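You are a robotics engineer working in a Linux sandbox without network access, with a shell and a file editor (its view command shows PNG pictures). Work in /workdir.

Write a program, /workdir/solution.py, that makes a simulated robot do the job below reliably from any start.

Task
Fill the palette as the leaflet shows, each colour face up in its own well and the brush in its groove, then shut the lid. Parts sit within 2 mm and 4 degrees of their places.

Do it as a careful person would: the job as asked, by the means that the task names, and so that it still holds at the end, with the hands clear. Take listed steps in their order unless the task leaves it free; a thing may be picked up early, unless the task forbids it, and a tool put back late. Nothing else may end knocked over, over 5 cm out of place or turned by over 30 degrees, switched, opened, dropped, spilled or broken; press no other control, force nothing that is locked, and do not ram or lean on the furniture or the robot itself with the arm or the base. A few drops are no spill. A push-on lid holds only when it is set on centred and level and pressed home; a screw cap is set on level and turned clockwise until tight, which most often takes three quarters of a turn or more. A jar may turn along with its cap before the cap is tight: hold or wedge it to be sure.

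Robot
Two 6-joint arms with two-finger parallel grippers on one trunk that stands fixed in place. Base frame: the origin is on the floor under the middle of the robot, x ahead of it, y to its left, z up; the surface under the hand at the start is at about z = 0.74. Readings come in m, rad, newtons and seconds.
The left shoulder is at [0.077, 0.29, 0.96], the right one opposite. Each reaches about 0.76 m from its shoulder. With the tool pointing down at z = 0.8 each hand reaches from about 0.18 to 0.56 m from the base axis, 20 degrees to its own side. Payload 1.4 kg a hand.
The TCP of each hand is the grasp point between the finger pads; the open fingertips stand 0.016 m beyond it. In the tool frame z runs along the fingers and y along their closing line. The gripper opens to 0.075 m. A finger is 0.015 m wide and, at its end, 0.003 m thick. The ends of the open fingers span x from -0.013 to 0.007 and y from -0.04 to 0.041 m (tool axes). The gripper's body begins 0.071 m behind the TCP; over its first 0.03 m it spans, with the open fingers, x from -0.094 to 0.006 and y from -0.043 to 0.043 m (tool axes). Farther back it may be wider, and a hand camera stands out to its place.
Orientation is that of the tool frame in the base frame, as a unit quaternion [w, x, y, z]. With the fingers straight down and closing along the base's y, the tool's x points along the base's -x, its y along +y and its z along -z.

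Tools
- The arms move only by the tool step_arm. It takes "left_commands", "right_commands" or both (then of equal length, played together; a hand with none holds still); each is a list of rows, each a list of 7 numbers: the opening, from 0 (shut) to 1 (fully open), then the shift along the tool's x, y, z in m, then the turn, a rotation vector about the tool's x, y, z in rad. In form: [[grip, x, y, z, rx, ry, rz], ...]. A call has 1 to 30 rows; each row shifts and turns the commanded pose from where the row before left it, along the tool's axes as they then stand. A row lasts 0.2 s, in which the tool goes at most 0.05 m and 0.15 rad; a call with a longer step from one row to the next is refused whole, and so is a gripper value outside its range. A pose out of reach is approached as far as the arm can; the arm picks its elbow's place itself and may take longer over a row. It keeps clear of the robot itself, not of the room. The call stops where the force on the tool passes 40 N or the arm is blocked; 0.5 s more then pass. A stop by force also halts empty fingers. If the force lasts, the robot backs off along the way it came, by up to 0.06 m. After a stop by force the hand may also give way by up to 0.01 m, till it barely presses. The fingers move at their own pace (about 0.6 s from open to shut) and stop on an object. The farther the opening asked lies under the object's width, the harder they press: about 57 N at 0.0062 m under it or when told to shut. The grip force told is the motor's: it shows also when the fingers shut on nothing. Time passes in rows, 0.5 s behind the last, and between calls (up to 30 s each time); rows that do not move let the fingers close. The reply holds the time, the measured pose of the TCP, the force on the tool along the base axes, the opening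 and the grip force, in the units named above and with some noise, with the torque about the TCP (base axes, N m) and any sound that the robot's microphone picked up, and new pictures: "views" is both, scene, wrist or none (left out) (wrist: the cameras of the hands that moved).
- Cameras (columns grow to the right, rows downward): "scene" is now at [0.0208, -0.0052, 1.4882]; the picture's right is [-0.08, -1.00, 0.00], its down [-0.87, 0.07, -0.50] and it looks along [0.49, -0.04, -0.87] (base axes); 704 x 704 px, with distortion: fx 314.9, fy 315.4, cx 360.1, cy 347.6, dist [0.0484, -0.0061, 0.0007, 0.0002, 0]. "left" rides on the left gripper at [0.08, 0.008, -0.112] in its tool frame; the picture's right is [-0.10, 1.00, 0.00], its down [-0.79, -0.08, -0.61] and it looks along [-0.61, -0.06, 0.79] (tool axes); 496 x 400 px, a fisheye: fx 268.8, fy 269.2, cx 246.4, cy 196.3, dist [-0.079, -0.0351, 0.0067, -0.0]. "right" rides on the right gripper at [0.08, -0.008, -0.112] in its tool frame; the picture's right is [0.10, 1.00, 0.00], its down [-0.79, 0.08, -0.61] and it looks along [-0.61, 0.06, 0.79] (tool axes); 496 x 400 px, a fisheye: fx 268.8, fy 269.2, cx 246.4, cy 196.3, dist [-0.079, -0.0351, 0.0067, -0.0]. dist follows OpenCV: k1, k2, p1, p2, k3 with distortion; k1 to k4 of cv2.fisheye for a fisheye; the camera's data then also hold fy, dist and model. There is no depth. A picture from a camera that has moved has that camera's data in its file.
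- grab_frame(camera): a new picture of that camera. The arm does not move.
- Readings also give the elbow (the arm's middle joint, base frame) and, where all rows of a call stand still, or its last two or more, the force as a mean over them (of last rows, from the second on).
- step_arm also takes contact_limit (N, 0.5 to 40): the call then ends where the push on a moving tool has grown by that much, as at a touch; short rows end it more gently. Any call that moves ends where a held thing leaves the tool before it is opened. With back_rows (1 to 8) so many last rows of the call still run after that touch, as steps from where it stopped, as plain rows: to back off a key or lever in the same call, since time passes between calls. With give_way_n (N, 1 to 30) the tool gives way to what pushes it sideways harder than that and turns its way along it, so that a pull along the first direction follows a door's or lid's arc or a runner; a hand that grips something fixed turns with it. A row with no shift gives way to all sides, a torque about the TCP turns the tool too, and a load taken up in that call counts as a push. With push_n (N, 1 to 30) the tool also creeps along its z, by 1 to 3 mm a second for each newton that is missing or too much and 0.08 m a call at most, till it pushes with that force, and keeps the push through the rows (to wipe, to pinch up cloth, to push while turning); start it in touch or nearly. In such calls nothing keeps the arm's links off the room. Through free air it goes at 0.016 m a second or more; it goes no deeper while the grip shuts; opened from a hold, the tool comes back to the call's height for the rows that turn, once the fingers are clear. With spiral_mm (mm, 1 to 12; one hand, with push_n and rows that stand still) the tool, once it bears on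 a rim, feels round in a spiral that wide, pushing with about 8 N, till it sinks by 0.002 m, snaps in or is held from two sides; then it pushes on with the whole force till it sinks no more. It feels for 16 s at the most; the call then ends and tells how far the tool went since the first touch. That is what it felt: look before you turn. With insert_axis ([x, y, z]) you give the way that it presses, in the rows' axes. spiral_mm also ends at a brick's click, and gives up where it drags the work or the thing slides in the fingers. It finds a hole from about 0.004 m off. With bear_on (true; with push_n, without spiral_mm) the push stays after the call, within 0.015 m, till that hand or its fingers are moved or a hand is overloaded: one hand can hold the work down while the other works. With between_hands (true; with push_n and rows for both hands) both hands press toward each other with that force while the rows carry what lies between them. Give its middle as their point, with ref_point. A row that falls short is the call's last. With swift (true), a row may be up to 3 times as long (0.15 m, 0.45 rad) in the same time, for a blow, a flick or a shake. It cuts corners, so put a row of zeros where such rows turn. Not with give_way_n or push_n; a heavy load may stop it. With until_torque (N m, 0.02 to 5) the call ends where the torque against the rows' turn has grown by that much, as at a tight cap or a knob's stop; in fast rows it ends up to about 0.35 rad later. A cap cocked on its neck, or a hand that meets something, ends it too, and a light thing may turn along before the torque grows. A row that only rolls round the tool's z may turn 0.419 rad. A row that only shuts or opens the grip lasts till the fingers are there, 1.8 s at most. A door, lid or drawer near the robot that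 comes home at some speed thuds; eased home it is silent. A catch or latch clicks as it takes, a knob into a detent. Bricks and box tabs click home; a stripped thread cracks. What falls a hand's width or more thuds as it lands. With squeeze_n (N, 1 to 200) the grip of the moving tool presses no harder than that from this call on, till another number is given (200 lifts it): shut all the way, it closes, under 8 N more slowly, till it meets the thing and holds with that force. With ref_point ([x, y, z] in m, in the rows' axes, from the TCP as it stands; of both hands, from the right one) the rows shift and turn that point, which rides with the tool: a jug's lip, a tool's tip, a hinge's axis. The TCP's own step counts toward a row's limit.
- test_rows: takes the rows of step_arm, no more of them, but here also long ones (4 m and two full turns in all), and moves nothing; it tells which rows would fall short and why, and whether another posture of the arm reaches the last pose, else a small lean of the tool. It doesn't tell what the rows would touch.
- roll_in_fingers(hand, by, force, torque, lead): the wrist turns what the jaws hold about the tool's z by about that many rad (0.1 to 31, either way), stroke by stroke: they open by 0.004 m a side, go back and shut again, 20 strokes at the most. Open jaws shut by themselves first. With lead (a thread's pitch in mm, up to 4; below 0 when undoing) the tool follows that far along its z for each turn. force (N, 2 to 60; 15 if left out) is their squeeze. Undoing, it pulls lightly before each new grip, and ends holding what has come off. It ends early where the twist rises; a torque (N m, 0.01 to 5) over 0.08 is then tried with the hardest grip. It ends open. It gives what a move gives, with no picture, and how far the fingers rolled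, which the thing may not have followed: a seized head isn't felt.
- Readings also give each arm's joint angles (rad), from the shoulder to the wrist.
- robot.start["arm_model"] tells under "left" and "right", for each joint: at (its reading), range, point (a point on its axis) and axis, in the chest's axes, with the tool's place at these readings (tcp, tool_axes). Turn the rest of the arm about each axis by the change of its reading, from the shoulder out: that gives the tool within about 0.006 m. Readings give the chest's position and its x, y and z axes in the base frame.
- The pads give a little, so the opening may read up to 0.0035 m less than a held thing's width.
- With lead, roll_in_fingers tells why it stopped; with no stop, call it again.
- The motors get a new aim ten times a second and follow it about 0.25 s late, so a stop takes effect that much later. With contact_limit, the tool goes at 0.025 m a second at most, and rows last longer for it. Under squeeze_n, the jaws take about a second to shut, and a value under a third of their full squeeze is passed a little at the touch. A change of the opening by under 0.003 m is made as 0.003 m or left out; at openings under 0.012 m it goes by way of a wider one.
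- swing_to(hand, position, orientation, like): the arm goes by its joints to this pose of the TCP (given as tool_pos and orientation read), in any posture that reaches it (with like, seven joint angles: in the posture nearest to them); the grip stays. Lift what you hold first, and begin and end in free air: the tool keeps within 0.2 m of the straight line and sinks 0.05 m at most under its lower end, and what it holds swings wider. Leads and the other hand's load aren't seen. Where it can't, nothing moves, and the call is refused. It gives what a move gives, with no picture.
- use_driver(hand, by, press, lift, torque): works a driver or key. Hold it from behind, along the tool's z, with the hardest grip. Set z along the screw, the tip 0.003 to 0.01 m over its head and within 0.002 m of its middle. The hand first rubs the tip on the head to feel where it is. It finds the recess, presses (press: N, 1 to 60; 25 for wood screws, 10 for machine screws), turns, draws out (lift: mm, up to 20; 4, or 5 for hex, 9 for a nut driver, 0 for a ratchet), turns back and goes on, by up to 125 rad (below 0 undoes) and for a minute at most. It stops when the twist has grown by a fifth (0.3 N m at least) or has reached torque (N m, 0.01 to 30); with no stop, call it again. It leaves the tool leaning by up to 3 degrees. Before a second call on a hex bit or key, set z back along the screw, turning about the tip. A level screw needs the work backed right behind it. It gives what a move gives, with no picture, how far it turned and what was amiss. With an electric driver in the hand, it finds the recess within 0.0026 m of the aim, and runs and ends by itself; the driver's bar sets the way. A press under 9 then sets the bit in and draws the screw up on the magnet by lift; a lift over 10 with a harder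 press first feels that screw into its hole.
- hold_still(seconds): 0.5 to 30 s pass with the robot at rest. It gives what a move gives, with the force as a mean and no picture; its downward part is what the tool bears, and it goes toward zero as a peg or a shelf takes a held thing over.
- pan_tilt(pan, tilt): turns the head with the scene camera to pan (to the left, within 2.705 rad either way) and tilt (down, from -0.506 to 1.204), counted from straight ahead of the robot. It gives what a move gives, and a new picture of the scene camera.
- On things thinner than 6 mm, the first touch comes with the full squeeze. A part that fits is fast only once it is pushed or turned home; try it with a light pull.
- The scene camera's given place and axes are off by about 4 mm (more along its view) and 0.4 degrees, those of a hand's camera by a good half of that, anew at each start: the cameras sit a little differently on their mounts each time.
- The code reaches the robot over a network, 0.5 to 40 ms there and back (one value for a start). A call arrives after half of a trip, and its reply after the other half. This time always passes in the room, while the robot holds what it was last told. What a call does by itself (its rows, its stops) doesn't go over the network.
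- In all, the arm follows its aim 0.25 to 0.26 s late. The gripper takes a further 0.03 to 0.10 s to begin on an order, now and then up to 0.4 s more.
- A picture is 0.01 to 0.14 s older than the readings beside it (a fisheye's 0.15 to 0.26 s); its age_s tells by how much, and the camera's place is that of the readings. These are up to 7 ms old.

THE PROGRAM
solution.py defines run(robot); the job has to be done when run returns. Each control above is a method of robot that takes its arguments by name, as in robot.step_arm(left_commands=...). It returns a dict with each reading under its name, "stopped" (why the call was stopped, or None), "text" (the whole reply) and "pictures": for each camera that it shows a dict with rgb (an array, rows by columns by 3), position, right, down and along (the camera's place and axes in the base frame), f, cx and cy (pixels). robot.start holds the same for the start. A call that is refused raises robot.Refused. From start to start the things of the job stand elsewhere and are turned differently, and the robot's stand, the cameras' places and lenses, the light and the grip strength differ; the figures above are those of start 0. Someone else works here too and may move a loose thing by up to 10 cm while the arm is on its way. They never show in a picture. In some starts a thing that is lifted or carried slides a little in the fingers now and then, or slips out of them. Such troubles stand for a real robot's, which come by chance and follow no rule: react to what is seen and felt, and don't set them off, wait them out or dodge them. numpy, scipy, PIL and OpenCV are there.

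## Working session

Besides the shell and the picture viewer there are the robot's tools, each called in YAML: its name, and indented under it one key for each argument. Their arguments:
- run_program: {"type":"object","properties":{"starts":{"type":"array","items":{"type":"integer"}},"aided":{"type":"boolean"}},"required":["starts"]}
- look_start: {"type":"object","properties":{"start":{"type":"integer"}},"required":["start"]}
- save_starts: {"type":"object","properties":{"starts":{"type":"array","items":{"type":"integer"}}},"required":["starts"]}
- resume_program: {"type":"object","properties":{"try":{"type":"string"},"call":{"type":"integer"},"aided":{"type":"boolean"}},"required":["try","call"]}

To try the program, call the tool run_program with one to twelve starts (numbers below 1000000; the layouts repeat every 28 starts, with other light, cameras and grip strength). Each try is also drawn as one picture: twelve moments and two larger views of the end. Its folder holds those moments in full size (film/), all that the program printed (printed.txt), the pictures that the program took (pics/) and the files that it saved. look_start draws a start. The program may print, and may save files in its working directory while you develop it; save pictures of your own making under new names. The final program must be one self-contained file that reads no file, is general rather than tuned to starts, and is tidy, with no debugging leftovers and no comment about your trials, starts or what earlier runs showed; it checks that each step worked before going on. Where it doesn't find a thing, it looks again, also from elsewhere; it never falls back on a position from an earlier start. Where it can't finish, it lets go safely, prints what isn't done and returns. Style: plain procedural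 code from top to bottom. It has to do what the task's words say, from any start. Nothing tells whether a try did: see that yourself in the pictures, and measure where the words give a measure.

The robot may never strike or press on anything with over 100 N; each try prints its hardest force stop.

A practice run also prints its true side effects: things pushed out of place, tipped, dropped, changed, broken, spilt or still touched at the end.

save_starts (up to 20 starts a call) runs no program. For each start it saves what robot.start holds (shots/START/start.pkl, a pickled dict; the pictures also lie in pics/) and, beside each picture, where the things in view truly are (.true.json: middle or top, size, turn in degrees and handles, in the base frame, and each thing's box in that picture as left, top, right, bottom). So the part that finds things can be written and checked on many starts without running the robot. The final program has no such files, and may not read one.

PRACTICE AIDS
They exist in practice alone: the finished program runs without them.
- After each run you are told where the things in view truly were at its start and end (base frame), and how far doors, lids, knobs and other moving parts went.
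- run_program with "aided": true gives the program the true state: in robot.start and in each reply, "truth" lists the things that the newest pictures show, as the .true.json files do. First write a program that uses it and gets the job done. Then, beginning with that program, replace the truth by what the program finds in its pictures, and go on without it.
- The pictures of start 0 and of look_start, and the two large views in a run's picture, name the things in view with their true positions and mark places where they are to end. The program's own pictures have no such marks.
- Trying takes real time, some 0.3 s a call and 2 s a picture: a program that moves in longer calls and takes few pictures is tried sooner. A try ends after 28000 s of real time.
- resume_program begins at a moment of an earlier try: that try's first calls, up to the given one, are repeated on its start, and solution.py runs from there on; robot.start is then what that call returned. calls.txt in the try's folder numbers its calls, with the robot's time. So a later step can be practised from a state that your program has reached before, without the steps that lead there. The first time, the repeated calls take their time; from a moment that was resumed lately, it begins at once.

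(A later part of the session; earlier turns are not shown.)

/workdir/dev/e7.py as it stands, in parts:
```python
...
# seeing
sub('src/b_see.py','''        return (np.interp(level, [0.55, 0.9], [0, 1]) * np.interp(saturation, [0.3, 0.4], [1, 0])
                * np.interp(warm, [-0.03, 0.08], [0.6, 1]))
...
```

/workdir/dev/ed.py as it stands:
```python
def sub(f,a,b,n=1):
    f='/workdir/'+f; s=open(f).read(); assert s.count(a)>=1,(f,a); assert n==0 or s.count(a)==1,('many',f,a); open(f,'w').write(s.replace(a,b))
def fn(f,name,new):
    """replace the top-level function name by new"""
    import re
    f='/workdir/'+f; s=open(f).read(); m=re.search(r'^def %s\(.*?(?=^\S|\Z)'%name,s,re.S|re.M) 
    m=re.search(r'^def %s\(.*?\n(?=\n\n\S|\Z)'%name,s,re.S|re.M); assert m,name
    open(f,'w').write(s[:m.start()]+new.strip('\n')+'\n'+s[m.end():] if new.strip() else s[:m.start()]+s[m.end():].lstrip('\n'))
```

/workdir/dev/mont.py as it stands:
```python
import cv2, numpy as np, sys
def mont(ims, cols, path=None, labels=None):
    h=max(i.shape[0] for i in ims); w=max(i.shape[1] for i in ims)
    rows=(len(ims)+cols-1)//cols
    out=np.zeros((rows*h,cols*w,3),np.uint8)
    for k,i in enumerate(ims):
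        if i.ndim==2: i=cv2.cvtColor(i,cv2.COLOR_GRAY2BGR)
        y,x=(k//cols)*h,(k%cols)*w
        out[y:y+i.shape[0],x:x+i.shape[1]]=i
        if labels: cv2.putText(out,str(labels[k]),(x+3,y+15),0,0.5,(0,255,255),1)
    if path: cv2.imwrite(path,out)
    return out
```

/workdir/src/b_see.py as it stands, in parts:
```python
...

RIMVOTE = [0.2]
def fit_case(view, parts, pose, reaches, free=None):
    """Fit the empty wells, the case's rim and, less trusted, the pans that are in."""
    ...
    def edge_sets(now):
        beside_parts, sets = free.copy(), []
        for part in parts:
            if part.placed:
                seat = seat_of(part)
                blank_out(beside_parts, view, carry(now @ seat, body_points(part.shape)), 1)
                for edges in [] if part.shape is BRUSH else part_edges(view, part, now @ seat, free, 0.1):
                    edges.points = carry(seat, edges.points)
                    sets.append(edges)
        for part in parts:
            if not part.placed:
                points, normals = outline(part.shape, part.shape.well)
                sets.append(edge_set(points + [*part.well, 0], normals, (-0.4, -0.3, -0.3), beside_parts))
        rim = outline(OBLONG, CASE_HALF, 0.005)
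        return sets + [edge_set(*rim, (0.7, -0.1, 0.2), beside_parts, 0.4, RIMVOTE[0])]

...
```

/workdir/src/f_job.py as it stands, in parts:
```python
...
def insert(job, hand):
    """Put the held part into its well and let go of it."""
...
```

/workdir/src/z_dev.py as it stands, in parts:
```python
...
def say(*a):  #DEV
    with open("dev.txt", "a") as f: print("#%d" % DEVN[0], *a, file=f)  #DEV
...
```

```bash
cd /workdir && cat src/e_look.py src/z_dev.py
```

```text
# ---------------------------------------------------------------- looking

def find_case_from_head(job):
    """The case's pose in the head camera's newest picture, or None."""
    searches = [((0.45, 0, TABLE_Z + CASE_HEIGHT), (0.25, 0.4), np.radians(np.arange(0, 360, 5)))]
    if job.case:
        searches.insert(0, (job.case.pose[:3, 3], (0.012, 0.012), [yaw_of(job.case.pose)]))
    for search in searches:
        score, pose = spot_case(job.scene, job.parts, *search)
        say("head case %.2f" % score) if score < 0.75 else None  #DEV
        if score > (0.6 if search is searches[-1] else job.case_score - 0.1):
            job.case_score = score
            pose = fit_case(job.scene, job.parts, pose, (3, 2, 1.5))[0]
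            return flat_frame(*pose[:2, 3], TABLE_Z + CASE_HEIGHT, yaw_of(pose))
    return None


def on_placed_parts(job, case):
    """A test for the places at which parts already sit, so that they are not taken for another."""
    def test(x, y):
        x, y, _ = carry(inverse(case.pose), np.stack([x, y, 0 * x + case.pose[2, 3]], -1)).T
        return sum((np.hypot(x - part.well[0], y - part.well[1]) < 0.014
                    for part in job.parts if part.placed), 0 * x).T > 0
    return test


def find_part_from_head(job, part):
    """The part's pose in the head camera's newest picture, or None."""
    level = TABLE_Z + part.shape.lying
    yaws, skip = np.radians(np.arange(0, 180, 7.5)), on_placed_parts(job, job.case)
    score, pose = spot_part(job.scene, part, (0.43, 0, level), (0.25, 0.6), yaws, skip)
    if part.pose is not None:
        near_score, near_pose = spot_part(job.scene, part, (*part.pose[:2, 3], level), (0.03, 0.03), yaws, skip)
        if near_score + 0.25 > score:
            score, pose = near_score + 0.1, near_pose
    say("head", part.name, "%.2f" % score, None if pose is None else pose[:2, 3].round(3))  #DEV
    return pose if score > 0.35 else None


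def survey(job, part=None):
    """Park the hands and find the case, and the part if one is named, with the head camera."""
    for hand in job.hands:
        park(job, hand)
    for pan, tilt in ((0.0, 1.0), (0.35, 0.9), (-0.35, 0.9), (0.0, 1.2)):
        job.scene = head_view(job.robot.pan_tilt(pan=pan, tilt=tilt)["pictures"]["scene"])
        dev_scene(job.scene)  #DEV
        pose = find_case_from_head(job)
        if pose is None:
            continue
        if not job.case or not close_to(pose, job.case.pose, 0.008, 0.06):
            say("case at", pose[:2, 3].round(3), np.degrees(yaw_of(pose)).round())  #DEV
            job.case = SimpleNamespace(pose=pose, lid=LID_OPEN)
            for hand in job.hands:
                hand.case = job.case
        if part is None:
            return True
        pose = find_part_from_head(job, part)
        if pose is not None:
            if part.failed and np.linalg.norm(pose[:2, 3] - part.pose[:2, 3]) > 0.02:
                part.failed = []
            part.pose = pose
            return True
    return False


def close_to(pose, other, distance, angle, period=2 * np.pi):
    return (np.linalg.norm(pose[:2, 3] - other[:2, 3]) < distance
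            and abs(wrap(yaw_of(pose) - yaw_of(other), period)) < angle)


def calibrate(job, hand):
    """Measure the hand camera's white and its true place on the gripper.

    The brightest of several pictures shows the dark fingers against a light ground.
    """
    brightest = 0
    for index, (y, yaw) in enumerate(((0.05, -0.6), (0.25, -0.9), (0.12, 0.1), (0.36, 0.6), (-0.03, -1.1))):
        pose = aim_poses([0.29, y * hand.side, 0.9, yaw * hand.side, 0.05, 0])[0]
        if not travel(job, hand, job.case, pose, grip=FULL_OPENING, look=True):
            continue
        if np.isscalar(brightest):
            hand.white = table_white(hand.view).astype(np.float32)
        view = hand_view(hand, hand.view.picture)
        view.rgb = brightest = np.maximum(brightest, view.rgb)
        mount, share = fit_mount(hand, view)
        say("mount", hand.name, six(inverse(hand.given_mount) @ mount), "%.2f" % share)  #DEV
        if share > 0.6:
            hand.mount = mount
        if share > 0.8 and index >= 2:
            break
    park(job, hand)


def on_ray(view, seen, point, normal=None):
    """The pose slid along the camera's ray into a plane through point.

    A pan's bearing is seen much better than its distance. Without a normal the distance is kept.
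    """
    eye = view.camera[:3, 3]
    ray = seen[:3, 3] - eye
    normal = ray if normal is None else normal
    return frame(eye + ray * ((point - eye) @ normal) / (ray @ normal), seen[:3, :3])


def track_part(hand, part, guess, sway=0.05):
    """The part's pose in the hand's newest picture, where it is near guess; else None."""
    fits = [fit_part(hand.view, part, guess, NARROW, sway),
            fit_part(hand.view, part, guess, NARROW, sway, by_colour=False),
            fit_part(hand.view, part, guess, WIDE)]
    dev_pick = np.argmax([share - doubt for (_, share), doubt in zip(fits, (0, 0.15, 0.1))])  #DEV
    pose, share = fits[np.argmax([share - doubt for (_, share), doubt in zip(fits, (0, 0.15, 0.1))])]
    dev_note("part", pose=pose, name=part.name, share=share)  #DEV
    say("FIT", part.name, dev_pick, np.round([s for _, s in fits], 2)) if share < 0.7 or dev_pick else None  #DEV
    return pose if share > 0.55 else None


def see_part(job, hand, part, guess):
    """Search the hand's newest picture for the part; gives its pose, turned like guess, or None."""
    yaws = yaw_of(guess) + np.radians(np.arange(-20, 21, 5))
    score, pose = spot_part(hand.view, part, guess[:3, 3], (0.045, 0.045), yaws, on_placed_parts(job, hand.case))
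    say("spot", part.name, "%.2f" % score)  #DEV
    if score < 0.35:
        return None
    if part.shape is ROUND:
        pose = flat_frame(*pose[:3, 3], yaw_of(guess))
    return track_part(hand, part, pose)


def see_held(hand):
    """Check in the newest picture that the part is still in the jaws, and how it sits there."""
    part, view = hand.held, hand.view
    before = view.tool @ inverse(hand.grasp.tool)
    sway = 0.006 if part.name == "cream" else 0.05  # Its outline is too faint to tell its tilt.
    seen = track_part(hand, part, before, sway) if hand.opening > hand.grasp.width - 0.004 else None
    if seen is None:
        return False
    hand.dev_range = (np.linalg.norm(seen[:3, 3] - view.camera[:3, 3]) - np.linalg.norm(before[:3, 3] - view.camera[:3, 3])) * 1000  #DEV
    if part.shape is not BRUSH:
        seen = on_ray(view, seen, before[:3, 3])
    hand.grasp.tool = inverse(seen) @ view.tool
    return True


def see_case(job, hand, search=False):
    """Bring the hand's idea of the case's pose up to date from its newest picture."""
    view, pose = hand.view, hand.case.pose
    free = view.free.copy()
    if hand.held:
        blank_out(free, view, carry(view.tool @ inverse(hand.grasp.tool), body_points(hand.held.shape)), 2)
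    if search:
        yaws = yaw_of(pose) + np.radians(np.arange(-8, 9, 4))
        score, pose = spot_case(view, job.parts, pose[:3, 3], (0.07, 0.07), yaws, free)
        say("spot case %.2f" % score) if score < 0.7 else None  #DEV
        if score < 0.45:
            return False
    pose, share = fit_case(view, job.parts, pose, WIDE if search else NARROW, free)
    dev_note("case", pose=pose, share=share, placed=[p.name for p in job.parts if p.placed])  #DEV
    hand.dev_share = share  #DEV
    if share < 0.7:
        say("case share %.2f" % share)  #DEV
        return not search and see_case(job, hand, search=True)
    hand.case = SimpleNamespace(pose=pose, lid=hand.case.lid)
    return True


def pan_is_seated(hand, part):
    """Whether the hand's newest picture shows the pan level and centred in its well."""
    seat = hand.case.pose @ seat_of(part)
    seen, share = max((fit_part(hand.view, part, seat, (6, 4, 2, 1.5, 1.5), 0.2),
                       fit_part(hand.view, part, seat, (2, 1.5, 1.5), 0.2)), key=lambda fit: fit[1])
    dev_note("part", pose=seen, name=part.name, share=share)  #DEV
    free = inverse(seat) @ seen
    pinned = inverse(seat) @ on_ray(hand.view, seen, seat[:3, 3], seat[:3, 2])
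    say("seated?", part.name, "%.2f" % share, six(free), "pinned", (pinned[:2, 3] * 1000).round(2), dev_truth(part))  #DEV
    return share > 0.7 and tilt_of(free) < 0.075 and np.hypot(*pinned[:2, 3]) < 0.0018 and free[2, 3] < 0.004


def brush_is_seated(job, part):
    """Look at the groove from the front, where an end that rests on the rim stands out."""
    _, pose, hand = min(((*plan_front_view(hand, part), hand) for hand in job.hands), key=lambda plan: plan[0])
    park(job, *(other for other in job.hands if other is not hand))
    if not (travel(job, hand, hand.case, pose, look=True) and see_case(job, hand, search=True)):
        return False
    view, seat = hand.view, hand.case.pose @ seat_of(part)

    def back_and_ends(pose):
        back, _, *ends = part_edges(view, part, pose, view.free)
        return [back, *ends]

    seen, share = fit_pose(view, seat, back_and_ends, WIDE, (0.02, 0.02, 1e-5, 1e-4, 1e-4, 0.3))
    dev_note("part", pose=seen, name=part.name, share=share)  #DEV
    handle = np.outer([-1, 1], [part.shape.face[0], 0, 0])
    off = carry(inverse(seat) @ seen, handle) - handle
    say("seated? brush %.2f" % share, (off[:, :2] * 1000).round(1).tolist(), "eye", (carry(inverse(seat), view.camera[:3, 3]) * 1000).round(), "%.2f" % hand.dev_share, dev_truth(part))  #DEV
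    return share > 0.7 and abs(off[:, :2]).max() < 0.003


def check_seat(job, hand, part):
    """Look whether the part, which the hand has just left or come to, sits in its well."""
    part.placed = True
    if part.shape is BRUSH:
        part.placed = brush_is_seated(job, part)
    else:
        part.placed = see_case(job, hand) and pan_is_seated(hand, part)
    return part.placed


import pickle, time, os  #DEV
DEVLOG = []  #DEV
def dev_call(hand, reply, options):  #DEV
    DEVLOG.append(dict(kind="call", hand=hand.name, t=reply["time_s"], cmd=hand.command, read=hand.reading, F=hand.force, op=hand.opening, stopped=reply["stopped"], options=options, text=reply["text"], truth=reply.get("truth")))  #DEV
    if reply["stopped"] or "heard" in reply["text"] or "sound" in reply["text"]: say("   !", reply["time_s"], hand.name, reply["stopped"], [l for l in reply["text"].split("\n") if "sound" in l or "heard" in l])  #DEV
DEVN = [0]  #DEV
def dev_view(hand):  #DEV
    DEVN[0] += 1  #DEV
    p = dict(hand.view.picture); p["rgb"] = cv2.imencode(".png", p["rgb"])[1]  #DEV
    DEVLOG.append(dict(kind="view", n=DEVN[0], hand=hand.name, picture=p, op=hand.opening, mount=hand.mount, given_mount=hand.given_mount, reading=hand.reading, white=hand.white))  #DEV
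def dev_note(kind, **k):  #DEV
    DEVLOG.append(dict(kind=kind, n=DEVN[0], **k))  #DEV
def dev_save():  #DEV
    pickle.dump(DEVLOG, open("log.pkl", "wb"))  #DEV
def six(pose):  #DEV
    return "[%.2f %.2f %.2f | %.1f %.1f %.1f]" % (*pose[:3, 3] * 1000, *np.degrees(Rotation.from_matrix(pose[:3, :3]).as_rotvec()))  #DEV
def say(*a):  #DEV
    with open("dev.txt", "a") as f: print("#%d" % DEVN[0], *a, file=f)  #DEV
SETTLE = []  #DEV
def dev_scene(view):  #DEV
    DEVN[0] += 1  #DEV
    p = dict(view.picture); p["rgb"] = cv2.imencode(".png", p["rgb"])[1]  #DEV
    DEVLOG.append(dict(kind="view", n=DEVN[0], hand="scene", picture=p))  #DEV
def dev_truth(part):  #DEV
    t = [e["truth"] for e in DEVLOG if e["kind"] == "call"][-1]  #DEV
    if not t: return ""  #DEV
    t = t["things"] if isinstance(t, dict) else t  #DEV
    c = [x for x in t if x["name"] == "palette case"]  #DEV
    if not c: return "?"  #DEV
    C = flat_frame(*c[0]["centre"][:2], 0.751, np.radians(c[0]["yaw"]))  #DEV
    o = [(carry(inverse(C @ flat_frame(*part.well, 0)), x["centre"]) * 1000, x.get("tilt")) for x in t if x["name"].endswith((" pan", "d brush"))]  #DEV
    d, tilt = min(o, key=lambda x: np.linalg.norm(x[0]))  #DEV
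    return "TRUTH %s tilt %s" % (d.round(0), tilt)  #DEV
_run = run  #DEV
def run(robot):  #DEV
    try: _run(robot)  #DEV
    finally: dev_save()  #DEV
```

```bash
cd /workdir && cat src/f_job.py
```

```text
# ---------------------------------------------------------------- taking and placing

def lowest_tip(hand, normal):
    """The point of the fingertips that lies farthest against normal."""
    tips = carry(hand.reading, box_points([0.0, TIP_FRONT], [-hand.opening / 2, hand.opening / 2], [TIP[2]]))
    return tips[np.argmin(tips @ normal)]


def lies_on_case(case, pose):
    return (abs(carry(inverse(case.pose), pose[:3, 3])[:2]) < CASE_HALF).all()


def pose_on_case(job, hand, part, seen):
    """The pose of a pan that lies on the case: on its face, tipped into a well or sunk in one."""
    case = hand.case.pose

    def at_height(height):
        return on_ray(hand.view, seen, carry(case, height * UP), case[:3, 2])

    sunk = inverse(case) @ at_height(part.shape.seated)
    in_a_well = min(np.linalg.norm(sunk[:2, 3] - other.well) for other in job.parts) < 0.002
    if tilt_of(sunk) < 0.08:
        return at_height(part.shape.seated if in_a_well else part.shape.height)
    low_edge = -(outline(part.shape, part.shape.half)[0] @ sunk[2, :3]).min()
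    return at_height(min(part.shape.seated + low_edge, part.shape.height))


def grasp_pose(hand, part, grasp, seen, on_case):
    """The tool's pose for taking the part, square to what it lies on."""
    normal = hand.case.pose[:3, 2] if on_case else seen[:3, 2] if tilt_of(seen) < 0.13 else UP
    if part.shape is BRUSH:
        normal = unit(UP - seen[:3, 0] * seen[2, 0])
    sideways = unit(np.cross(normal, seen[:3, 0]))
    position = seen[:3, 3]
    if on_case:
        too_low = part.shape.bite + 0.0005 - carry(inverse(hand.case.pose), position)[2]
        position = position + normal * (too_low if part.shape is BRUSH else max(too_low, 0))
    return frame(position, np.c_[np.cross(sideways, normal), sideways, normal]) @ grasp.tool


def take(job, hand, part, grasp):
    """Pick the part up; tells whether the hand now holds it."""
    shape = part.shape
    on_case = lies_on_case(job.case, part.pose)
    opening = grasp.width + (0.008 if on_case else 0.012)
    pose = best_taking(job, hand, part, grasp)[1]
    part.failed.append(pose @ grasp.tool)
    above = stand_off(hand, job.case, pose @ grasp.tool, opening, 0.045)
    if not travel(job, hand, job.case, above, grip=opening, look=True):
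        return False
    if on_case and not see_case(job, hand, search=True):
        return False
    if on_case and shape is not BRUSH and check_seat(job, hand, part):
        return False
    seen = see_part(job, hand, part, pose)
    if seen is None:
        return False
    say("skew", six(inverse(pose) @ seen), "aim", aim_of(hand, above).round(2))  #DEV
    case = hand.case if on_case else SimpleNamespace(
        pose=shifted(job.case.pose, seen[:3, 3] - pose[:3, 3]), lid=job.case.lid)
    if not np.isfinite(awkwardness(hand, case, grasp_pose(hand, part, grasp, seen, on_case)[None], opening)[0]):
        say("pick infeasible")  #DEV
        return False
    seen = come_round(job, hand, part, grasp, seen, on_case)
    if seen is not None:
        relax(job, hand)
        move(job, hand, grip=0, rest=7, squeeze_n=SQUEEZE, look=True)
        hand.held, hand.grasp = part, SimpleNamespace(**{**vars(grasp), "tool": inverse(seen) @ hand.reading})
        if abs(hand.opening - grasp.width) > 0.004 or not see_held(hand):
            say("BAD GRIP", hand.opening)  #DEV
            hand.held = None
            move(job, hand, grip=opening, rest=3)
        else:  #DEV
            say("shut", hand.opening, six(grasp.tool @ inverse(hand.grasp.tool)), "range %.1f" % hand.dev_range)  #DEV
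    back_off(job, hand, case)
    return still_held(hand)


def come_round(job, hand, part, grasp, seen, on_case):
    """Bring the open fingers round the part; gives its pose, or None if that fails."""
    def look_again(point=None, normal=None):
        move(job, hand, look=True)
        now = track_part(hand, part, seen)
        if now is None or part.shape is BRUSH:
            return now
        if on_case:
            return pose_on_case(job, hand, part, now) if see_case(job, hand) else None
        return now if point is None else on_ray(hand.view, now, point, normal)

    if settle(job, hand, shifted(grasp_pose(hand, part, grasp, seen, on_case), 0.011 * UP), (0.002, 0.002), in_air=True):
        return None
    seen = look_again()
    if seen is not None and part.shape is not BRUSH and not on_case:
        # A light touch on the ground beside the pan tells its height better than the camera does.
        beside = grasp_pose(hand, part, grasp, seen, on_case)[:3, 3] - hand.reading[:3, 3]
        if not touch_down(job, hand, beside * [0.7, 0.7, 1] - 0.005 * UP, 0.02):
            say("NO TOUCH")  #DEV
            return None
        normal = seen[:3, 2] if tilt_of(seen) < 0.13 else UP
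        dev_before = seen  #DEV
        seen = look_again(lowest_tip(hand, normal) + normal * (part.shape.height + 0.0004), normal)
        say("touch", None if seen is None else six(inverse(dev_before) @ seen), "F", hand.force[2], "cmd", ((hand.command - hand.reading)[:3, 3] * 1000).round(1))  #DEV
        relax(job, hand, 1.0)
    for _ in range(3):
        if seen is None or settle(job, hand, grasp_pose(hand, part, grasp, seen, on_case), (0.0012, 0.0006)):
            return None
        seen = look_again(seen[:3, 3])
        if seen is not None:
            miss = carry(inverse(seen), carry(hand.reading, TIP) - carry(grasp_pose(hand, part, grasp, seen, on_case), TIP) + seen[:3, 3])
            say("round", (miss * 1000).round(1), SETTLE[-2:])  #DEV
            if np.hypot(*miss[:2]) < 0.002 and abs(miss[2]) < 0.001:
                return seen
    return None


def still_held(hand):
    if hand.held and hand.opening < hand.grasp.width - 0.004:
        say("SLIPPED OUT", hand.held.name, hand.reading[:3, 3].round(3))  #DEV
        hand.held = None
    return hand.held is not None


def let_go(job, hand, case):
    relax(job, hand)
    move(job, hand, grip=hand.grasp.width + 0.005, rest=3)
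    hand.held = None
    back_off(job, hand, case, look=True)


def set_down(job, hand):
    """Leave the held part on bare table, to be taken afresh."""
    part = hand.held
    for _ in range(2):
        pose = plan_set_down(job, hand)
        say("set down at", aim_of(hand, pose).round(2))  #DEV
        if travel(job, hand, job.case, shifted(pose, CARRY_HEIGHT * UP)) or not still_held(hand):
            break
        back_off(job, hand, job.case)
    if still_held(hand):
        touch_down(job, hand, (0.012 - CARRY_HEIGHT) * UP, 0.06)
        part.pose, part.failed = hand.reading @ inverse(hand.grasp.tool), []
        part.set_downs += 1
        let_go(job, hand, job.case)


def approach_well(job, hand):
    """Carry the part to a look at the case from near its well; gives the way in, or None."""
    part, entry = hand.held, None
    for _ in range(4):
        cost, best = best_entry(hand, hand.case, part, hand.grasp, entry)
        if not np.isfinite(cost):
            say("entry infeasible")  #DEV
            return None
        if entry and abs(wrap(best[0] - entry[0])) < 0.2:
            return best
        entry = best
        pose = hand.case.pose @ dipped(part, hand.grasp, entry, part.shape.height * UP) @ hand.grasp.tool
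        above = stand_off(hand, hand.case, pose, hand.opening, CARRY_HEIGHT - 0.004)
        arrived = travel(job, hand, hand.case, above, look=True)
        if not still_held(hand) or (arrived and not see_held(hand)):
            return None
        if not (arrived and see_case(job, hand, search=True) and close_to(hand.case.pose, job.case.pose, 0.04, 0.2)):
            entry = None
            if not survey(job):
                return None
        else:  #DEV
            say("case skew", six(inverse(job.case.pose) @ hand.case.pose), "%.2f" % hand.dev_share, "aim", aim_of(hand, above).round(2), "cost %.1f" % cost)  #DEV
    return None


def look_at_work(job, hand):
    move(job, hand, look=True)
    return see_held(hand) and see_case(job, hand)


def rim_over_well(hand, angle):
    """Where the held part would be with its underside level with its well's rim, facing as the hand does."""
    return hand.case.pose @ flat_frame(*hand.held.well, hand.held.shape.height, angle + hand.grasp.turn)


def off_rim(hand, angle):
    held = hand.reading @ inverse(hand.grasp.tool) @ flat_frame(0, 0, 0, hand.grasp.turn)
    return inverse(rim_over_well(hand, angle)) @ held


def dev_line(hand, angle):  #DEV
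    return "(%.1f %.1f %.1f|%.0f %.0f %.0f)" % (*off_rim(hand, angle)[:3, 3] * 1000, *rim_over_well(hand, angle)[:3, :3].T @ strain_of(hand) * 1000)  #DEV
def dev_off(hand, angle):  #DEV
    tip = carry(inverse(hand.case.pose), lowest_tip(hand, hand.case.pose[:3, 2]))[2]  #DEV
    return six(off_rim(hand, angle)) + " tip %.1f range %.1f share %.2f room %.0f F %.1f" % (tip * 1000, hand.dev_range, hand.dev_share, 1000 * lid_room(hand.case, hand.reading[None], hull_points(hand.opening))[0], hand.force[2])  #DEV
def dip_in(job, hand, entry, way):
    """Lower the held part, tilted and short of its well's middle, till its low edge is in the well."""
    part, (angle, dip) = hand.held, entry
    brush = part.shape is BRUSH
    aside = way[:2] * (-0.003 if part.shape is ROUND else -0.0038)

    def goal(height):
        return hand.case.pose @ dipped(part, hand.grasp, entry, (*aside, part.shape.height + height)) @ hand.grasp.tool

    low_edge = np.abs(dip).sum()
    for gap, slack in [(0.009, (0.002, 0.002))] + [(0.003, (0.0009, 0.0015))] * 3:
        if settle(job, hand, goal(low_edge + gap), slack, in_air=True) or not look_at_work(job, hand):
            return False
        miss = carry(goal(low_edge + gap), TIP) - carry(hand.reading, TIP)
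        if gap < 0.005 and np.hypot(*miss[:2]) < 0.0013:
            break
    say("hover", dip, dev_off(hand, angle), SETTLE[-3:])  #DEV
    if settle(job, hand, goal(low_edge - 0.0022), (0.0011, 0.0015), tries=4):
        return False
    if not brush:
        return True
    # The height of the brush's end is not seen well enough, so it is felt on the groove's floor.
    if not touch_down(job, hand, np.zeros(3), 0.027, stalls=2):
        return False
    say("floor", dev_line(hand, angle), hand.force)  #DEV
    just_clear = shifted(hand.reading, 0.0015 * UP)
    relax(job, hand, 1.0)
    return not settle(job, hand, just_clear, (0.002, 0.0008))


def draw_to_wall(job, hand, angle, way, height):
    """Draw the held part along way till its well's wall holds it back.

    The joints stick and jump, so it goes in small steps, and only while it is low enough.
    """
    axes, across = rim_over_well(hand, angle)[:3, :3], np.cross(UP, way)
    hand.dev_seq = [dev_line(hand, angle)]  #DEV
    for _ in range(14):
        off = off_rim(hand, angle)[:3, 3]
        pull = strain_of(hand) @ axes
        if off @ way > 0.0045 or (off + pull) @ way > 0.0095:
            break
        rise = max(0.8 * min(height - off[2], 0), -0.0035 - pull[2])
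        sideways = np.clip(pull @ across - 0.6 * off @ across, -0.003, 0.003) - pull @ across
        step = 0.0022 * (rise > -0.001) * way + sideways * across + rise * UP
        if move(job, hand, [shifted(hand.command, axes @ step)]):
            return False
        hand.dev_seq.append(dev_line(hand, angle))  #DEV
    return True


def level_in(job, hand, angle, way):
    """Press the held pan lightly and level it; tells whether the camera then shows it in its well."""
    axes = rim_over_well(hand, angle)[:3, :3]
    if bear_down(job, hand):
        return False
    if off_rim(hand, angle)[:3, 3] @ way > 0.001:
        # It is at the wall, and a strong pull would only drag it over the rim.
        move(job, hand, [shifted(hand.command, -max(strain_of(hand) @ axes @ way - 0.003, 0) * axes @ way)])
    hand.dev_seq.append("P" + dev_line(hand, angle))  #DEV
    pivot = frame((hand.command @ inverse(hand.grasp.tool))[:3, 3], axes)
    levelling = -1.1 * Rotation.from_matrix(off_rim(hand, angle)[:3, :3]).as_rotvec() * [1, 1, 0]
    poses = [pivot @ frame(-0.003 * share * UP, turn(share * levelling)) @ inverse(pivot) @ hand.command
             for share in np.linspace(0.2, 1, 5)]
    if move(job, hand, poses) or bear_down(job, hand):
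        return False
    say("     ", " ".join(hand.dev_seq), "L" + dev_line(hand, angle))  #DEV
    if not look_at_work(job, hand):
        return False
    say("down", dev_off(hand, angle), dev_truth(hand.held))  #DEV
    off = off_rim(hand, angle)
    tips = carry(inverse(hand.case.pose), lowest_tip(hand, hand.case.pose[:3, 2]))[2]
    return tilt_of(off) < 0.1 and np.hypot(*off[:2, 3]) < 0.003 and off[2, 3] < min(-0.0008, 0.0005 - tips)


def rock_in(job, hand, entry):
    """Bring the held part into its well; tells whether it may be let go there.

    It comes down tilted and a little off centre, so that its low edge dips into the well.
    It is drawn against the well's wall, which centres it, and there a pan is levelled.
    """
    angle, dip = entry
    way = unit(-np.sign([*dip, 0.0]))
    if not dip_in(job, hand, entry, way):
        return False
    if hand.held.shape is BRUSH:
        drawn = draw_to_wall(job, hand, angle, way, off_rim(hand, angle)[2, 3])
        say("     ", " ".join(hand.dev_seq), dev_truth(hand.held))  #DEV
        return drawn
    return draw_to_wall(job, hand, angle, way, 0.0) and level_in(job, hand, angle, way)


def insert(job, hand):
    """Put the held part into its well and let go of it."""
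    part = hand.held
    for _ in range(3):
        entry = approach_well(job, hand)
        too_deep = part.shape is not BRUSH and carry(hand.grasp.tool, TIP)[2] < -0.0057
        say("TOO DEEP") if too_deep else None  #DEV
        if entry is None or too_deep:
            return
        if rock_in(job, hand, entry):
            let_go(job, hand, hand.case)
            part.pose = job.case.pose @ seat_of(part)
            check_seat(job, hand, part)
            return
        part.missed.append((hand.name, entry[1]))
        back_off(job, hand, hand.case)
        if not still_held(hand):
            return


def hook_case(job, hand, hook):
    """Bring the shut fingertips down into the well at hook; tells whether they are in."""
    for rise in (0.012, 0.005):
        before = hand.case.pose
        if settle(job, hand, shifted(before @ hook, rise * UP), (0.003, 0.002), in_air=True):
            return False
        move(job, hand, look=True)
        if not (see_case(job, hand) and close_to(hand.case.pose, before, 0.008, 0.05)):
            return False
    return not settle(job, hand, shifted(hand.case.pose @ hook, -0.003 * UP), (0.003, 0.001), tries=6)


def pull_case_nearer(job):
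    """Hook the fingertips into an empty well and draw the case a little toward the robot."""
    cost, hook, hand = min(((*plan_case_pull(job, hand), hand) for hand in job.hands), key=lambda plan: plan[0])
    say("PULL", hand.name, cost, six(hook))  #DEV
    above = stand_off(hand, job.case, job.case.pose @ hook, 0, 0.045)
    if not (travel(job, hand, job.case, above, grip=0, look=True) and see_case(job, hand, search=True)):
        return
    if close_to(hand.case.pose, job.case.pose, 0.04, 0.2) and hook_case(job, hand, hook):
        job.pulled = True
        start = shifted(hand.case.pose @ hook, -0.003 * UP)
        stroke = CASE_PULL + (ROUND.well[0] - 0.005) * unit(CASE_PULL)
        for share in (0.2, 0.4, 0.6, 0.8, 1.0, 0.85):
            if settle(job, hand, shifted(start, share * stroke), (0.003, 0.0015), tries=4):
                break
        job.case = hand.case = SimpleNamespace(pose=shifted(job.case.pose, CASE_PULL), lid=job.case.lid)
    back_off(job, hand, hand.case)


def bring_within_reach(job):
    """Pull the case nearer, once at most, if a well is hard to reach and that helps."""
    for _ in range(3):
        if job.pulled or job.in_reach is job.case:
            return
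        nearer = SimpleNamespace(pose=shifted(job.case.pose, CASE_PULL), lid=job.case.lid)
        cost = hardest_entry(job, job.case)
        if cost > HARD_ENTRY_COST and hardest_entry(job, nearer) < 0.8 * cost:
            pull_case_nearer(job)
            survey(job)
        else:
            job.in_reach = job.case


def transfer(job, part):
    """One go at bringing the part into its well, or at least to a better place for that."""
    bring_within_reach(job)
    found = survey(job, part)
    if found and part.shape is BRUSH and lies_on_case(job.case, part.pose):
        found = not check_seat(job, None, part) and survey(job, part)
    plan = plan_transfer(job, part) if found else None
    if plan is None:
        say("no plan")  #DEV
        return
    hand, grasp, stop_over = plan
    say("==", part.name, hand.name, "turn %.1f" % grasp.turn, "lean %.0f" % np.degrees(np.arccos(-grasp.tool[2, 2])), "stop" * int(stop_over), job.dev_costs)  #DEV
    if take(job, hand, part, grasp) and not stop_over:
        insert(job, hand)
    if still_held(hand):
        set_down(job, hand)


# ---------------------------------------------------------------- the lid

def shut_lid(job):
    """Lead the lid down from behind and press it till its catch clicks."""
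    if not survey(job):
        return False
    case = job.case
    plans = [(*plan_lid_push(hand, case, along), hand, along) for hand in job.hands
             for along in (-0.085, -0.045, 0, 0.045, 0.085)]
    _, aims, hand, along = min(plans, key=lambda plan: plan[0] + 10 * abs(plan[3]))
    behind = aims[0] + np.r_[0.025 * case.pose[:3, 1], 0, 0, 0]
    say("lid", hand.name, along, behind.round(2))  #DEV
    if not travel(job, hand, case, aim_poses(behind + [0, 0, 0.05, 0, 0, 0])[0], grip=0):
        return False
    job.scene = head_view(job.robot.grab_frame(camera="scene")["pictures"]["scene"])
    dev_scene(job.scene)  #DEV
    now = find_case_from_head(job)
    if now is not None and not close_to(now, case.pose, 0.015, 0.1):
        return False
    hand.heard = ""
    move(job, hand, aim_poses([behind, *aims[:-2]]), pace=0.008)
    down = SimpleNamespace(pose=case.pose, lid=0.0)
    presses = np.array([[*carry(case.pose, [x, -0.045, 0.025]), aims[-1, 3], lean, 0]
                        for x in np.arange(-0.06, 0.061, 0.02) for lean in np.radians(np.arange(0, 41, 5))])
    costs = awkwardness(hand, down, aim_poses(presses), 0)
    costs += 20 * abs(carry(inverse(case.pose), presses[:, :3])[:, 0])
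    move(job, hand, aim_poses(presses[costs.argmin()]), pace=0.01)
    for _ in range(30):
        if move(job, hand, [shifted(hand.command, -0.004 * UP)], rest=2) or "click" in hand.heard:
            break
    say("pressed", hand.force, hand.heard)  #DEV
    back_off(job, hand, down)
    if "click" in hand.heard:
        job.case = down
    return job.case is down


# ---------------------------------------------------------------- the job

def unmark_strays(job):
    """Take a part as not placed after all if the head camera shows it elsewhere and not in its well."""
    for part in job.parts:
        seat = job.case.pose @ seat_of(part)
        if spot_part(job.scene, part, seat[:3, 3], (0.004, 0.004), [yaw_of(seat)])[0] < 0.2:
            say("NOT IN WELL?", part.name)  #DEV
            part.pose = None
            part.placed = find_part_from_head(job, part) is None


def fill(job):
    """Bring the parts into their wells in the leaflet's order; tells whether all are in."""
    for part in job.parts:
        for _ in range(MOST_TRIES):
            if not part.placed:
                transfer(job, part)
                dev_save()  #DEV
        if not part.placed:
            return False
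    return True


def run(robot):
    parts = [SimpleNamespace(name=name, shape=shape, well=well, colour=colour, pose=None, placed=False,
                             failed=[], missed=[], set_downs=0)
             for name, (shape, well, colour) in LEAFLET.items()]
    hands = [new_hand(robot.start, "left", 1), new_hand(robot.start, "right", -1)]
    job = SimpleNamespace(robot=robot, hands=hands, parts=parts, scene=None,
                          case=None, case_score=0, in_reach=None, pulled=False)
    if not survey(job):
        print("Nothing is done: the palette was not found.")
        return
    for hand in hands:
        calibrate(job, hand)
    filled = fill(job)
    if filled and survey(job):
        unmark_strays(job)
        filled = fill(job)
    shut = filled and any(shut_lid(job) for _ in range(3))
    for hand in hands:
        park(job, hand)
    survey(job)  #DEV
    dev_save()  #DEV
    if not shut:
        print("Not done:", ", ".join([part.name for part in parts if not part.placed] + ["shutting the lid"]))
```

```bash
cd /workdir && python - <<'E'
import sys; sys.path.insert(0,'dev')
from ed import *
sub('src/b_see.py',"RIMVOTE = [0.2]\n","")
sub('src/b_see.py',"0.4, RIMVOTE[0])]","0.4, 0.3)]")
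sub('src/e_look.py',"    if share < 0.7:\n        say(\"case share","    if share < 0.67:\n        say(\"case share")
E
python build.py && cat dev/t4.py dev/t16.py dev/t14.py; ls dev
```

```text
1699 lines
import sys; sys.path.insert(0,'dev')
from show import *
names=['pink','orange','red','purple','green','teal','blue','brown','cream','yellow','brush']
def world(s):
    d=pickle.load(open(f'shots/{s}/start.pkl','rb')); t=json.load(open(f'shots/{s}/pics/000_scene.true.json'))['things']
    c=[x for x in t if x['name']=='palette case'][0]; T=dict(zip(names,[x for x in t if x['name'].endswith((' pan','d brush'))]))
    job=SimpleNamespace(hands=[new_hand(d,'left',1),new_hand(d,'right',-1)],case=SimpleNamespace(pose=flat_frame(*c['centre'][:2],.751,np.radians(c['yaw'])),lid=LID_OPEN),parts=list(parts_().values()))
    for h in job.hands: h.case=job.case
    job.scene=head_view(d['pictures']['scene']); job.scene.rgb=np.ones_like(job.scene.rgb)
    for p in job.parts: p.pose=flat_frame(*T[p.name]['centre'][:2],TABLE_Z+p.shape.lying,np.radians(T[p.name]['yaw']))
    return job
def route(h,job,a,b,pts):
    h.held=len(pts)!=len(hull_points(0)); t0=time.time(); r=find_route(h,job.case,a,b,pts); TT.append(time.time()-t0)
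    return 'X' if r is None else ('^' if r[:,2].max()>max(a[2],b[2])+.03 else '-')
TT=[]
if __name__=='__main__':
  print(' '*3,' '.join('%-20s'%k for k in LEAFLET))
  for s in (eval(sys.argv[1]) if len(sys.argv)>1 else range(28)):
    job=world(s); out=[]; t0=time.time(); TT.clear()
    for p in job.parts:
        pre=''
        for k in range(2):
            r=plan_transfer(job,p)
            if r is None: break
            h,g,stop=r; pk=np.array([0.25,0.45*h.side,0.93,0.5*h.side,0,0]); op=g.width+.014
            pose=best_taking(job,h,p,g)[1]@g.tool
            a=aim_of(h,stand_off(h,job.case,pose,op,.045)); rs=route(h,job,pk,a,hull_points(op))
            a=aim_of(h,stand_off(h,job.case,pose,g.width,CARRY_HEIGHT))
            pts=np.vstack([hull_points(g.width),carry(inverse(g.tool),body_points(p.shape))])
            if not stop: break
            p.pose=flat_frame(.3,-0.05,.7475,0); p.failed=[]
            b=aim_of(h,shifted(best_taking(job,h,p,g)[1]@g.tool,CARRY_HEIGHT*UP)); rs+=route(h,job,a,b,pts)
            pre=h.name[0]+rs+'>'
        if r is None: out.append('%-20s'%(pre+'NONE')); continue
        c,e=best_entry(h,h.case,p,g); P=(job.case.pose@dipped(p,g,e,(0,0,.0075))@g.tool)[None]
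        b=aim_of(h,stand_off(h,job.case,P[0],g.width,CARRY_HEIGHT-.004)); rs+=route(h,job,a,b,pts)+route(h,job,b,pk,hull_points(op))
        out.append('%-20s'%(pre+'%s%s%d %2.0f r%.0f s%.0f'%(h.name[0].upper(),rs,p.shape.dips.index(e[1]),np.degrees(np.arccos(-P[0,2,2])),1000*lid_room(job.case,P,hull_points(g.width+.004))[0],1000*spare_reach(h,P)[0])))
    print('%2d '%s,*out,'%.1f %.1f'%(time.time()-t0,max(TT)),flush=True)
import sys; sys.path.insert(0,'dev')
from t4 import *
for s in range(28):
    job=world(s); d=pickle.load(open(f'shots/{s}/start.pkl','rb')); t0=time.time(); c=hardest_entry(job,job.case); out=[]
    if c>HARD_ENTRY_COST:
        out+=['PULL',[(round(plan_case_pull(job,h)[0],1),six(plan_case_pull(job,h)[1])[:16]) for h in job.hands]]
        job.case.pose=shifted(job.case.pose,CASE_PULL); out.append('%.1f'%hardest_entry(job,job.case))
    for h in job.hands:
        h.opening=.015; h.view=hand_view(h,d['pictures'][h.name]); p=plan_front_view(h,job.parts[-1]); out.append('%.1f %s'%(h.dev_view[0],(h.dev_view[1]*1000).round()))
    sc=min(best_entry(h,h.case,job.parts[-1],grasp_of(BRUSH,0,l))[0] for h in job.hands for l in (0,.2,.4))
    print(s,'%.1f brush %.1f'%(c,sc),*out,'t %.1f'%(time.time()-t0))
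import sys; sys.path.insert(0,'dev')
from show import *
for run in ('019_start51',):
    L=load(run); P=parts_(); lines=open(glob.glob(f'runs/{run}*/dev.txt')[0]).read().split('\n'); out=[]
    for l in lines:
        if ' spot ' in l and 'case' not in l:
            n=int(l.split()[0][1:]); p=P[l.split()[2]]; v=getview(L,n)
            es=[e for e in L if e['kind']=='part' and e['n']==n]
            g=es[-1]['pose'] if es else frame(carry(v.tool,TIP)-.04*UP)
            s,q=spot_part(v,p,g[:3,3],(.045,.045),yaw_of(g)+np.radians(np.arange(-20,21,5)))
            out.append('%s %s>%.2f%s'%(p.name[:3],l.split()[3],s,'' if q is not None and np.linalg.norm(q[:3,3]-g[:3,3])<.004 else '!'))
    print(run,*out)
    if run[-2:]!='25':
      for e in L:
        if e['kind']=='part' and e['name']=='brush':
            v=getview(L,e['n']); g=flat_frame(*e['pose'][:3,3],yaw_of(e['pose']))
            q,s=fit_part(v,P['brush'],g,WIDE); print('   ',e['n'],'op %.3f'%v.opening,'old pitch %.1f new %.1f'%(np.degrees(e['pose'][2,0]),np.degrees(q[2,0])),'z %.1f %.1f'%(e['pose'][2,3]*1000,q[2,3]*1000),'%.2f'%s) if e['n']<256 else None
a10.py
a2.py
a3.py
a4.py
a5.py
a6.py
a7.py
a8.py
a9.py
b1.py
base.py
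calls.py
cam.py
e1.py
e2.py
e3.py
e4.py
e5.py
e6.py
e7.py
ed.py
fit0.py
g1.py
ins.py
kin.py
mont.py
moved.py
reach.py
show.py
t1.py
t10.py
t11.py
t12.py
t13.py
t14.py
t15.py
t16.py
t2.py
t3.py
t4.py
t5.py
t6.py
t7.py
t8.py
t9.py
x1.py
x2.py
x3.py
x4.py
x5.py
x6.py
x7.py
x_ins.py
xlib.py
```

```bash
cd /workdir && cat dev/show.py | head -60; (python dev/t4.py "range(14)" > /tmp/t4a.txt 2>&1 &  python dev/t4.py "range(14,28)" > /tmp/t4b.txt 2>&1; wait); cat /tmp/t4a.txt /tmp/t4b.txt
```

```text
import pickle,json,time,sys,glob
sys.path.insert(0,'/workdir/dev')
from mont import mont
exec('\n'.join(open(f).read() for f in sorted(glob.glob('/workdir/src/*.py'))))
np.set_printoptions(suppress=True,linewidth=200)
def parts_(): return {n:SimpleNamespace(name=n,shape=v[0],well=v[1],colour=v[2],placed=False,pose=None,failed=[],missed=[],set_downs=0) for n,v in LEAFLET.items()}
def load(run):
    L=pickle.load(open(glob.glob(f'/workdir/runs/{run}*/log.pkl')[0],'rb')); return L
def getview(L,n):
    e=[e for e in L if e['kind']=='view' and e['n']==n][0]; p=dict(e['picture']); p['rgb']=cv2.imdecode(p['rgb'],1)
    if e['hand']=='scene': return head_view(p)
    return hand_view(SimpleNamespace(mount=e['mount'],reading=e['reading'] if 'reading' in e else given_camera(p)@inverse(e['given_mount']),opening=e['op'],white=e['white']),p)
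def draw(L,n,zoom=2,crop=None,over=True):
    v=getview(L,n); im=cv2.resize(v.picture['rgb'][...,::-1],None,fx=zoom,fy=zoom,interpolation=cv2.INTER_CUBIC); P=parts_()
    def dots(pts,c):
        for u in project(v,pts):
            if np.abs(u).max()<3000: cv2.circle(im,tuple(np.round(((u+.5)*zoom-.5)*8).astype(int)),6,c,-1,shift=3)
    if over:
      for e in L:
        if e.get('n')==n and e['kind']=='case':
            for p in P.values(): dots(carry(e['pose'],outline(p.shape,p.shape.well)[0]+[*p.well,0]),(0,255,0))
            dots(carry(e['pose'],outline(OBLONG,CASE_HALF,.005)[0]),(0,255,0))
        if e.get('n')==n and e['kind']=='part':
            s=P[e['name']].shape; dots(carry(e['pose'],outline(s,s.face)[0]),(255,255,0))
    if crop:
        c=project(v,carry(v.tool,[TIP]))[0]; x,y=int((c[0]-crop[0])*zoom),int((c[1]-crop[1])*zoom); im=im[max(y,0):y+2*crop[1]*zoom,max(x,0):x+2*crop[0]*zoom]
    return im
if __name__=='__main__':
    L=load(sys.argv[1]); ns=eval(sys.argv[2]); z=int(sys.argv[3]) if len(sys.argv)>3 else 1; crop=eval(sys.argv[4]) if len(sys.argv)>4 else None
    ims=[draw(L,n,z,crop,len(sys.argv)<6) for n in ns]
    mont(ims,min(len(ims),max(1,2000//ims[0].shape[1])),'/workdir/view/a.png',list(ns))
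    purple               red                  orange               pink                 brown                blue                 teal                 green                yellow               cream                brush               
 0  L---3 17 r18 s21     L---3 17 r20 s35     R---1 11 r10 s38     L---1 11 r15 s83     l-->R---0  8 r40 s48 R---0  8 r40 s41     L---0 13 r42 s83     L---0  8 r46 s85     R---0 16 r48 s66     R---0 33 r22 s74     R---0  5 r82 s69     5.6 0.3
 1  L---2 31 r20 s68     L---1 31 r20 s36     R---1 31 r20 s77     L---0  8 r11 s40     L---1 22 r48 s59     R---2 11 r50 s47     L---0 13 r42 s58     L---0  8 r39 s45     R---0  9 r36 s37     R---1 12 r10 s68     R---0  5 r82 s58     4.0 0.0
 2  L-^-3 17 r14 s33     L-^-1 14 r9 s33      R---3 17 r17 s39     L-^-1 11 r15 s55     L-^-3 17 r51 s28     R---1 18 r48 s63     L---0 18 r45 s89     L-^-0  8 r46 s77     R---0 35 r48 s55     l-->L---X0  9 r10 s-71 R---0 15 r81 s54     9.8 1.1
 3  L-^-0 18 r7 s87      L-^-1 11 r8 s68      r-->L---1 10 r10 s50 L-^-1 11 r15 s55     L-^-0 23 r47 s67     r-->L---0 13 r41 s69 L-^-0  8 r46 s74     L-^-0  8 r46 s81     l-->L----0  9 r49 s-44 l-->L----0  9 r10 s-19 r-->L---0 15 r81 s43 14.9 1.5
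 4  R---1 31 r20 s64     l-->R---1 31 r20 s56 R---1 31 r20 s45     L---2 31 r18 s45     l-->R---2 11 r50 s31 R---1 22 r36 s52     L---1 31 r52 s37     L---1 27 r49 s43     R---0  7 r49 s46     R---0 33 r22 s78     R---0  0 r83 s28     4.6 0.1
 5  R---3 17 r20 s43     l-->R---3 17 r20 s44 R---3 17 r20 s44     l-->R---3 17 r20 s45 l-->R---0  8 r46 s98 R-^-0  8 r46 s88     l-->R---0 13 r46 s92 L---1 27 r37 s37     R---0 12 r36 s109    R---1  9 r10 s106    R---0  0 r83 s72     8.3 0.7
 6  L---1 31 r20 s65     L---1 10 r10 s83     r-->L---1 10 r10 s86 L---0  8 r11 s37     L---0 13 r34 s66     R---1 22 r36 s52     L---0  8 r46 s82     L---0  8 r46 s88     R---1 16 r48 s73     R---0 33 r22 s97     R---0 20 r81 s52     4.6 0.1
 7  L---2 31 r20 s56     L---2 31 r20 s83     R---1 31 r20 s64     L---1 11 r13 s46     L---1 22 r48 s43     R---2 11 r50 s44     L---0 13 r28 s44     L---0  8 r39 s43     R---1  9 r49 s81     R---0 33 r22 s123    R---0 10 r82 s57     3.8 0.0
 8  L---3 17 r18 s34     L---3 17 r20 s30     R---1 31 r20 s59     L---1 11 r15 s76     L---1 18 r45 s40     R---1 11 r41 s30     L---0 13 r46 s93     L---0  8 r46 s89     l-->L----0  9 r49 s-69 l-->L----0  9 r10 s-59 R---0 15 r81 s54     7.2 0.5
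 9  R---1 31 r20 s73     l-->R---3 17 r20 s29 R---2 27 r10 s35     l-->R---2 36 r11 s32 l-->R---0 18 r34 s80 R---2 11 r22 s40     l-->R---1 27 r28 s40 R---1 36 r30 s54     R---0  9 r36 s67     R---1  9 r10 s76     R---0 15 r81 s52     6.2 0.2
10  L-^-3 17 r14 s34     L---0 18 r7 s84      R---3 17 r17 s39     L---1 11 r15 s54     L-^-2 22 r31 s64     R---1 18 r47 s49     L---0 13 r41 s73     L---0  8 r46 s78     l-->L----0  9 r49 s-82 l-->L--XX0  9 r10 s-62 R---0 15 r81 s47     11.2 1.3
11  L---1 27 r10 s30     L---3 17 r20 s26     r-->L---3 17 r20 s32 L---1 11 r15 s82     L---1 27 r48 s38     r-->L---1 18 r48 s39 L---0 23 r45 s99     L---0  8 r39 s72     l-->L----0  9 r49 s-103 l-->L----0  9 r10 s-111 l-->L----0  5 r82 s-18 5.7 0.1
12  l-->R---2 31 r20 s49 L---1 22 r9 s36      R---1 31 r20 s48     L---1 11 r15 s63     l-^>R---1 22 r44 s35 R---1 11 r41 s32     L---0 23 r47 s83     L---0 18 r45 s102    R---1 38 r62 s52     R---1 42 r23 s40     R---0 15 r81 s44     6.0 0.2
13  R---2 31 r10 s38     l-->R---0 38 r9 s58  R---2 41 r10 s8      NONE                 l-->R---1 27 r30 s56 R---1 31 r23 s39     l-->R---1 36 r22 s24 R---1 46 r18 s26     R---0 21 r35 s75     R---1 16 r10 s42     l-->L----0  5 r82 s-62 6.9 0.2
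    purple               red                  orange               pink                 brown                blue                 teal                 green                yellow               cream                brush               
14  L---1 31 r20 s53     L---1 31 r20 s68     R---1 31 r20 s76     L---1 31 r20 s89     L---1 11 r50 s40     R---2 10 r41 s69     L---0  8 r46 s38     L---0  8 r46 s46     R---0  9 r36 s68     R---1  9 r10 s87     R---0  5 r82 s53     4.5 0.2
15  R---3 17 r20 s78     l-->R---3 17 r20 s67 R-^-3 17 r20 s54     l-->R---3 17 r19 s39 l-->R---0  8 r46 s95 R-^-0  8 r46 s84     l-->R---0 18 r45 s102 l-->R---0 23 r43 s80 R-^-0  9 r36 s103    R-^-1  9 r10 s99     R-^-0 30 r79 s152    12.1 1.4
16  L-^-1 10 r10 s35     L-^-3 17 r20 s34     R---1 11 r11 s69     L-^-1 11 r15 s69     L-^-0 13 r41 s74     R---1 11 r33 s52     L-^-0  8 r46 s86     L-^-0  8 r46 s92     r-->L---1 16 r35 s60 r-->L---0 16 r10 s45 R---0 15 r81 s58     15.9 2.0
17  l-->R---3 17 r20 s33 l-->R---0 18 r7 s90  R-^-2 22 r10 s35     l-->R---0 33 r9 s72  l-->R---0 13 r46 s85 R-^-3 12 r40 s48     l-->R---0 28 r38 s82 l-->R---1 27 r30 s51 R---0  7 r36 s78     R-^-1  9 r10 s74     R---0 30 r79 s106    10.7 1.2
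18  R---1 31 r20 s73     L---1 31 r20 s36     R---3 17 r20 s25     L---1 36 r22 s46     L---1 22 r38 s38     R---3 17 r53 s49     L---1 27 r37 s43     L---1 27 r37 s36     R---0  9 r36 s78     R---1  9 r10 s88     R---0 25 r80 s127    5.0 0.3
19  L---1 31 r20 s75     L---1 31 r20 s72     r-->L---1 31 r20 s65 L---1 31 r20 s56     L---1 11 r48 s32     r-->L---1 11 r48 s42 L---1 11 r48 s34     L---1 22 r36 s51     R---0 12 r36 s51     R---2 13 r11 s35     R---0 25 r80 s55     5.1 0.1
20  L---1 31 r20 s46     L---1 31 r20 s73     R---1 31 r20 s114    L---1 11 r13 s30     L---1 11 r50 s56     R---0  8 r40 s69     L---0  8 r46 s68     L---0  8 r46 s74     R---0  9 r36 s68     R---1  9 r10 s93     R---0  5 r82 s76     4.0 0.1
21  L---1 27 r10 s39     L---3 17 r19 s32     r-->L---3 17 r20 s50 L---1 11 r15 s74     L---1 27 r48 s43     R---1 27 r49 s43     L---0 18 r45 s91     L---0  8 r39 s79     l-->L----0  9 r49 s-102 l-->L----0  9 r10 s-98 R---0 30 r79 s40     6.4 0.3
22  L---0 38 r9 s84      L---3 17 r17 s30     R---1 31 r20 s50     L---1 11 r15 s58     L-^-2 27 r30 s41     R---1 11 r33 s29     L---0 23 r47 s83     L---0 13 r41 s81     R---2 31 r48 s35     l-->L----0  9 r10 s-110 R---0 15 r81 s47     7.4 0.7
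23  l-->R---2 11 r10 s27 L---3 17 r19 s36     R---1 31 r20 s96     L---1 11 r15 s82     l-->R---0  8 r46 s51 R---0  8 r46 s43     L---0 13 r28 s72     L---0  8 r46 s81     R---0  9 r49 s66     R---0 33 r22 s104    R---0  5 r82 s47     5.6 0.1
24  L---3 17 r19 s33     L---3 17 r20 s45     R---1 31 r20 s52     L---1 11 r15 s81     L-^-0 23 r47 s88     R---1 11 r41 s33     L---0  8 r46 s85     L---0  8 r46 s95     l-->L----0  9 r49 s-46 l-->L----0  9 r10 s-35 R---0 15 r81 s48     9.6 1.5
25  R---1 31 r20 s33     l-->R---1 31 r20 s37 R---1 31 r20 s38     L---3 17 r18 s32     l-->R---1 22 r38 s35 R---1 22 r38 s39     L---1 22 r48 s60     L---0 23 r34 s54     R---0 28 r54 s53     R---0 38 r23 s58     R---0  5 r82 s26     4.8 0.0
26  R---1 31 r20 s101    l-->R---1 31 r20 s79 R---1 31 r20 s56     l-->R---1 36 r19 s51 l-->R---0 18 r34 s43 R---2 11 r41 s35     l-->R---2 22 r48 s46 l-->R---2 27 r49 s35 R---0 23 r43 s117    R---0 33 r22 s124    R---0 10 r82 s49     6.1 0.1
27  L-^-3 17 r20 s38     L-^-3 17 r20 s54     R---1 11 r11 s44     L-^-1 11 r15 s86     L-^-0 18 r45 s97     R---0 13 r34 s52     L-^-0  8 r46 s92     L-^-0  8 r46 s90     R---0 28 r54 s42     R---0 38 r23 s48     R---0  5 r82 s62     11.4 1.4
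```

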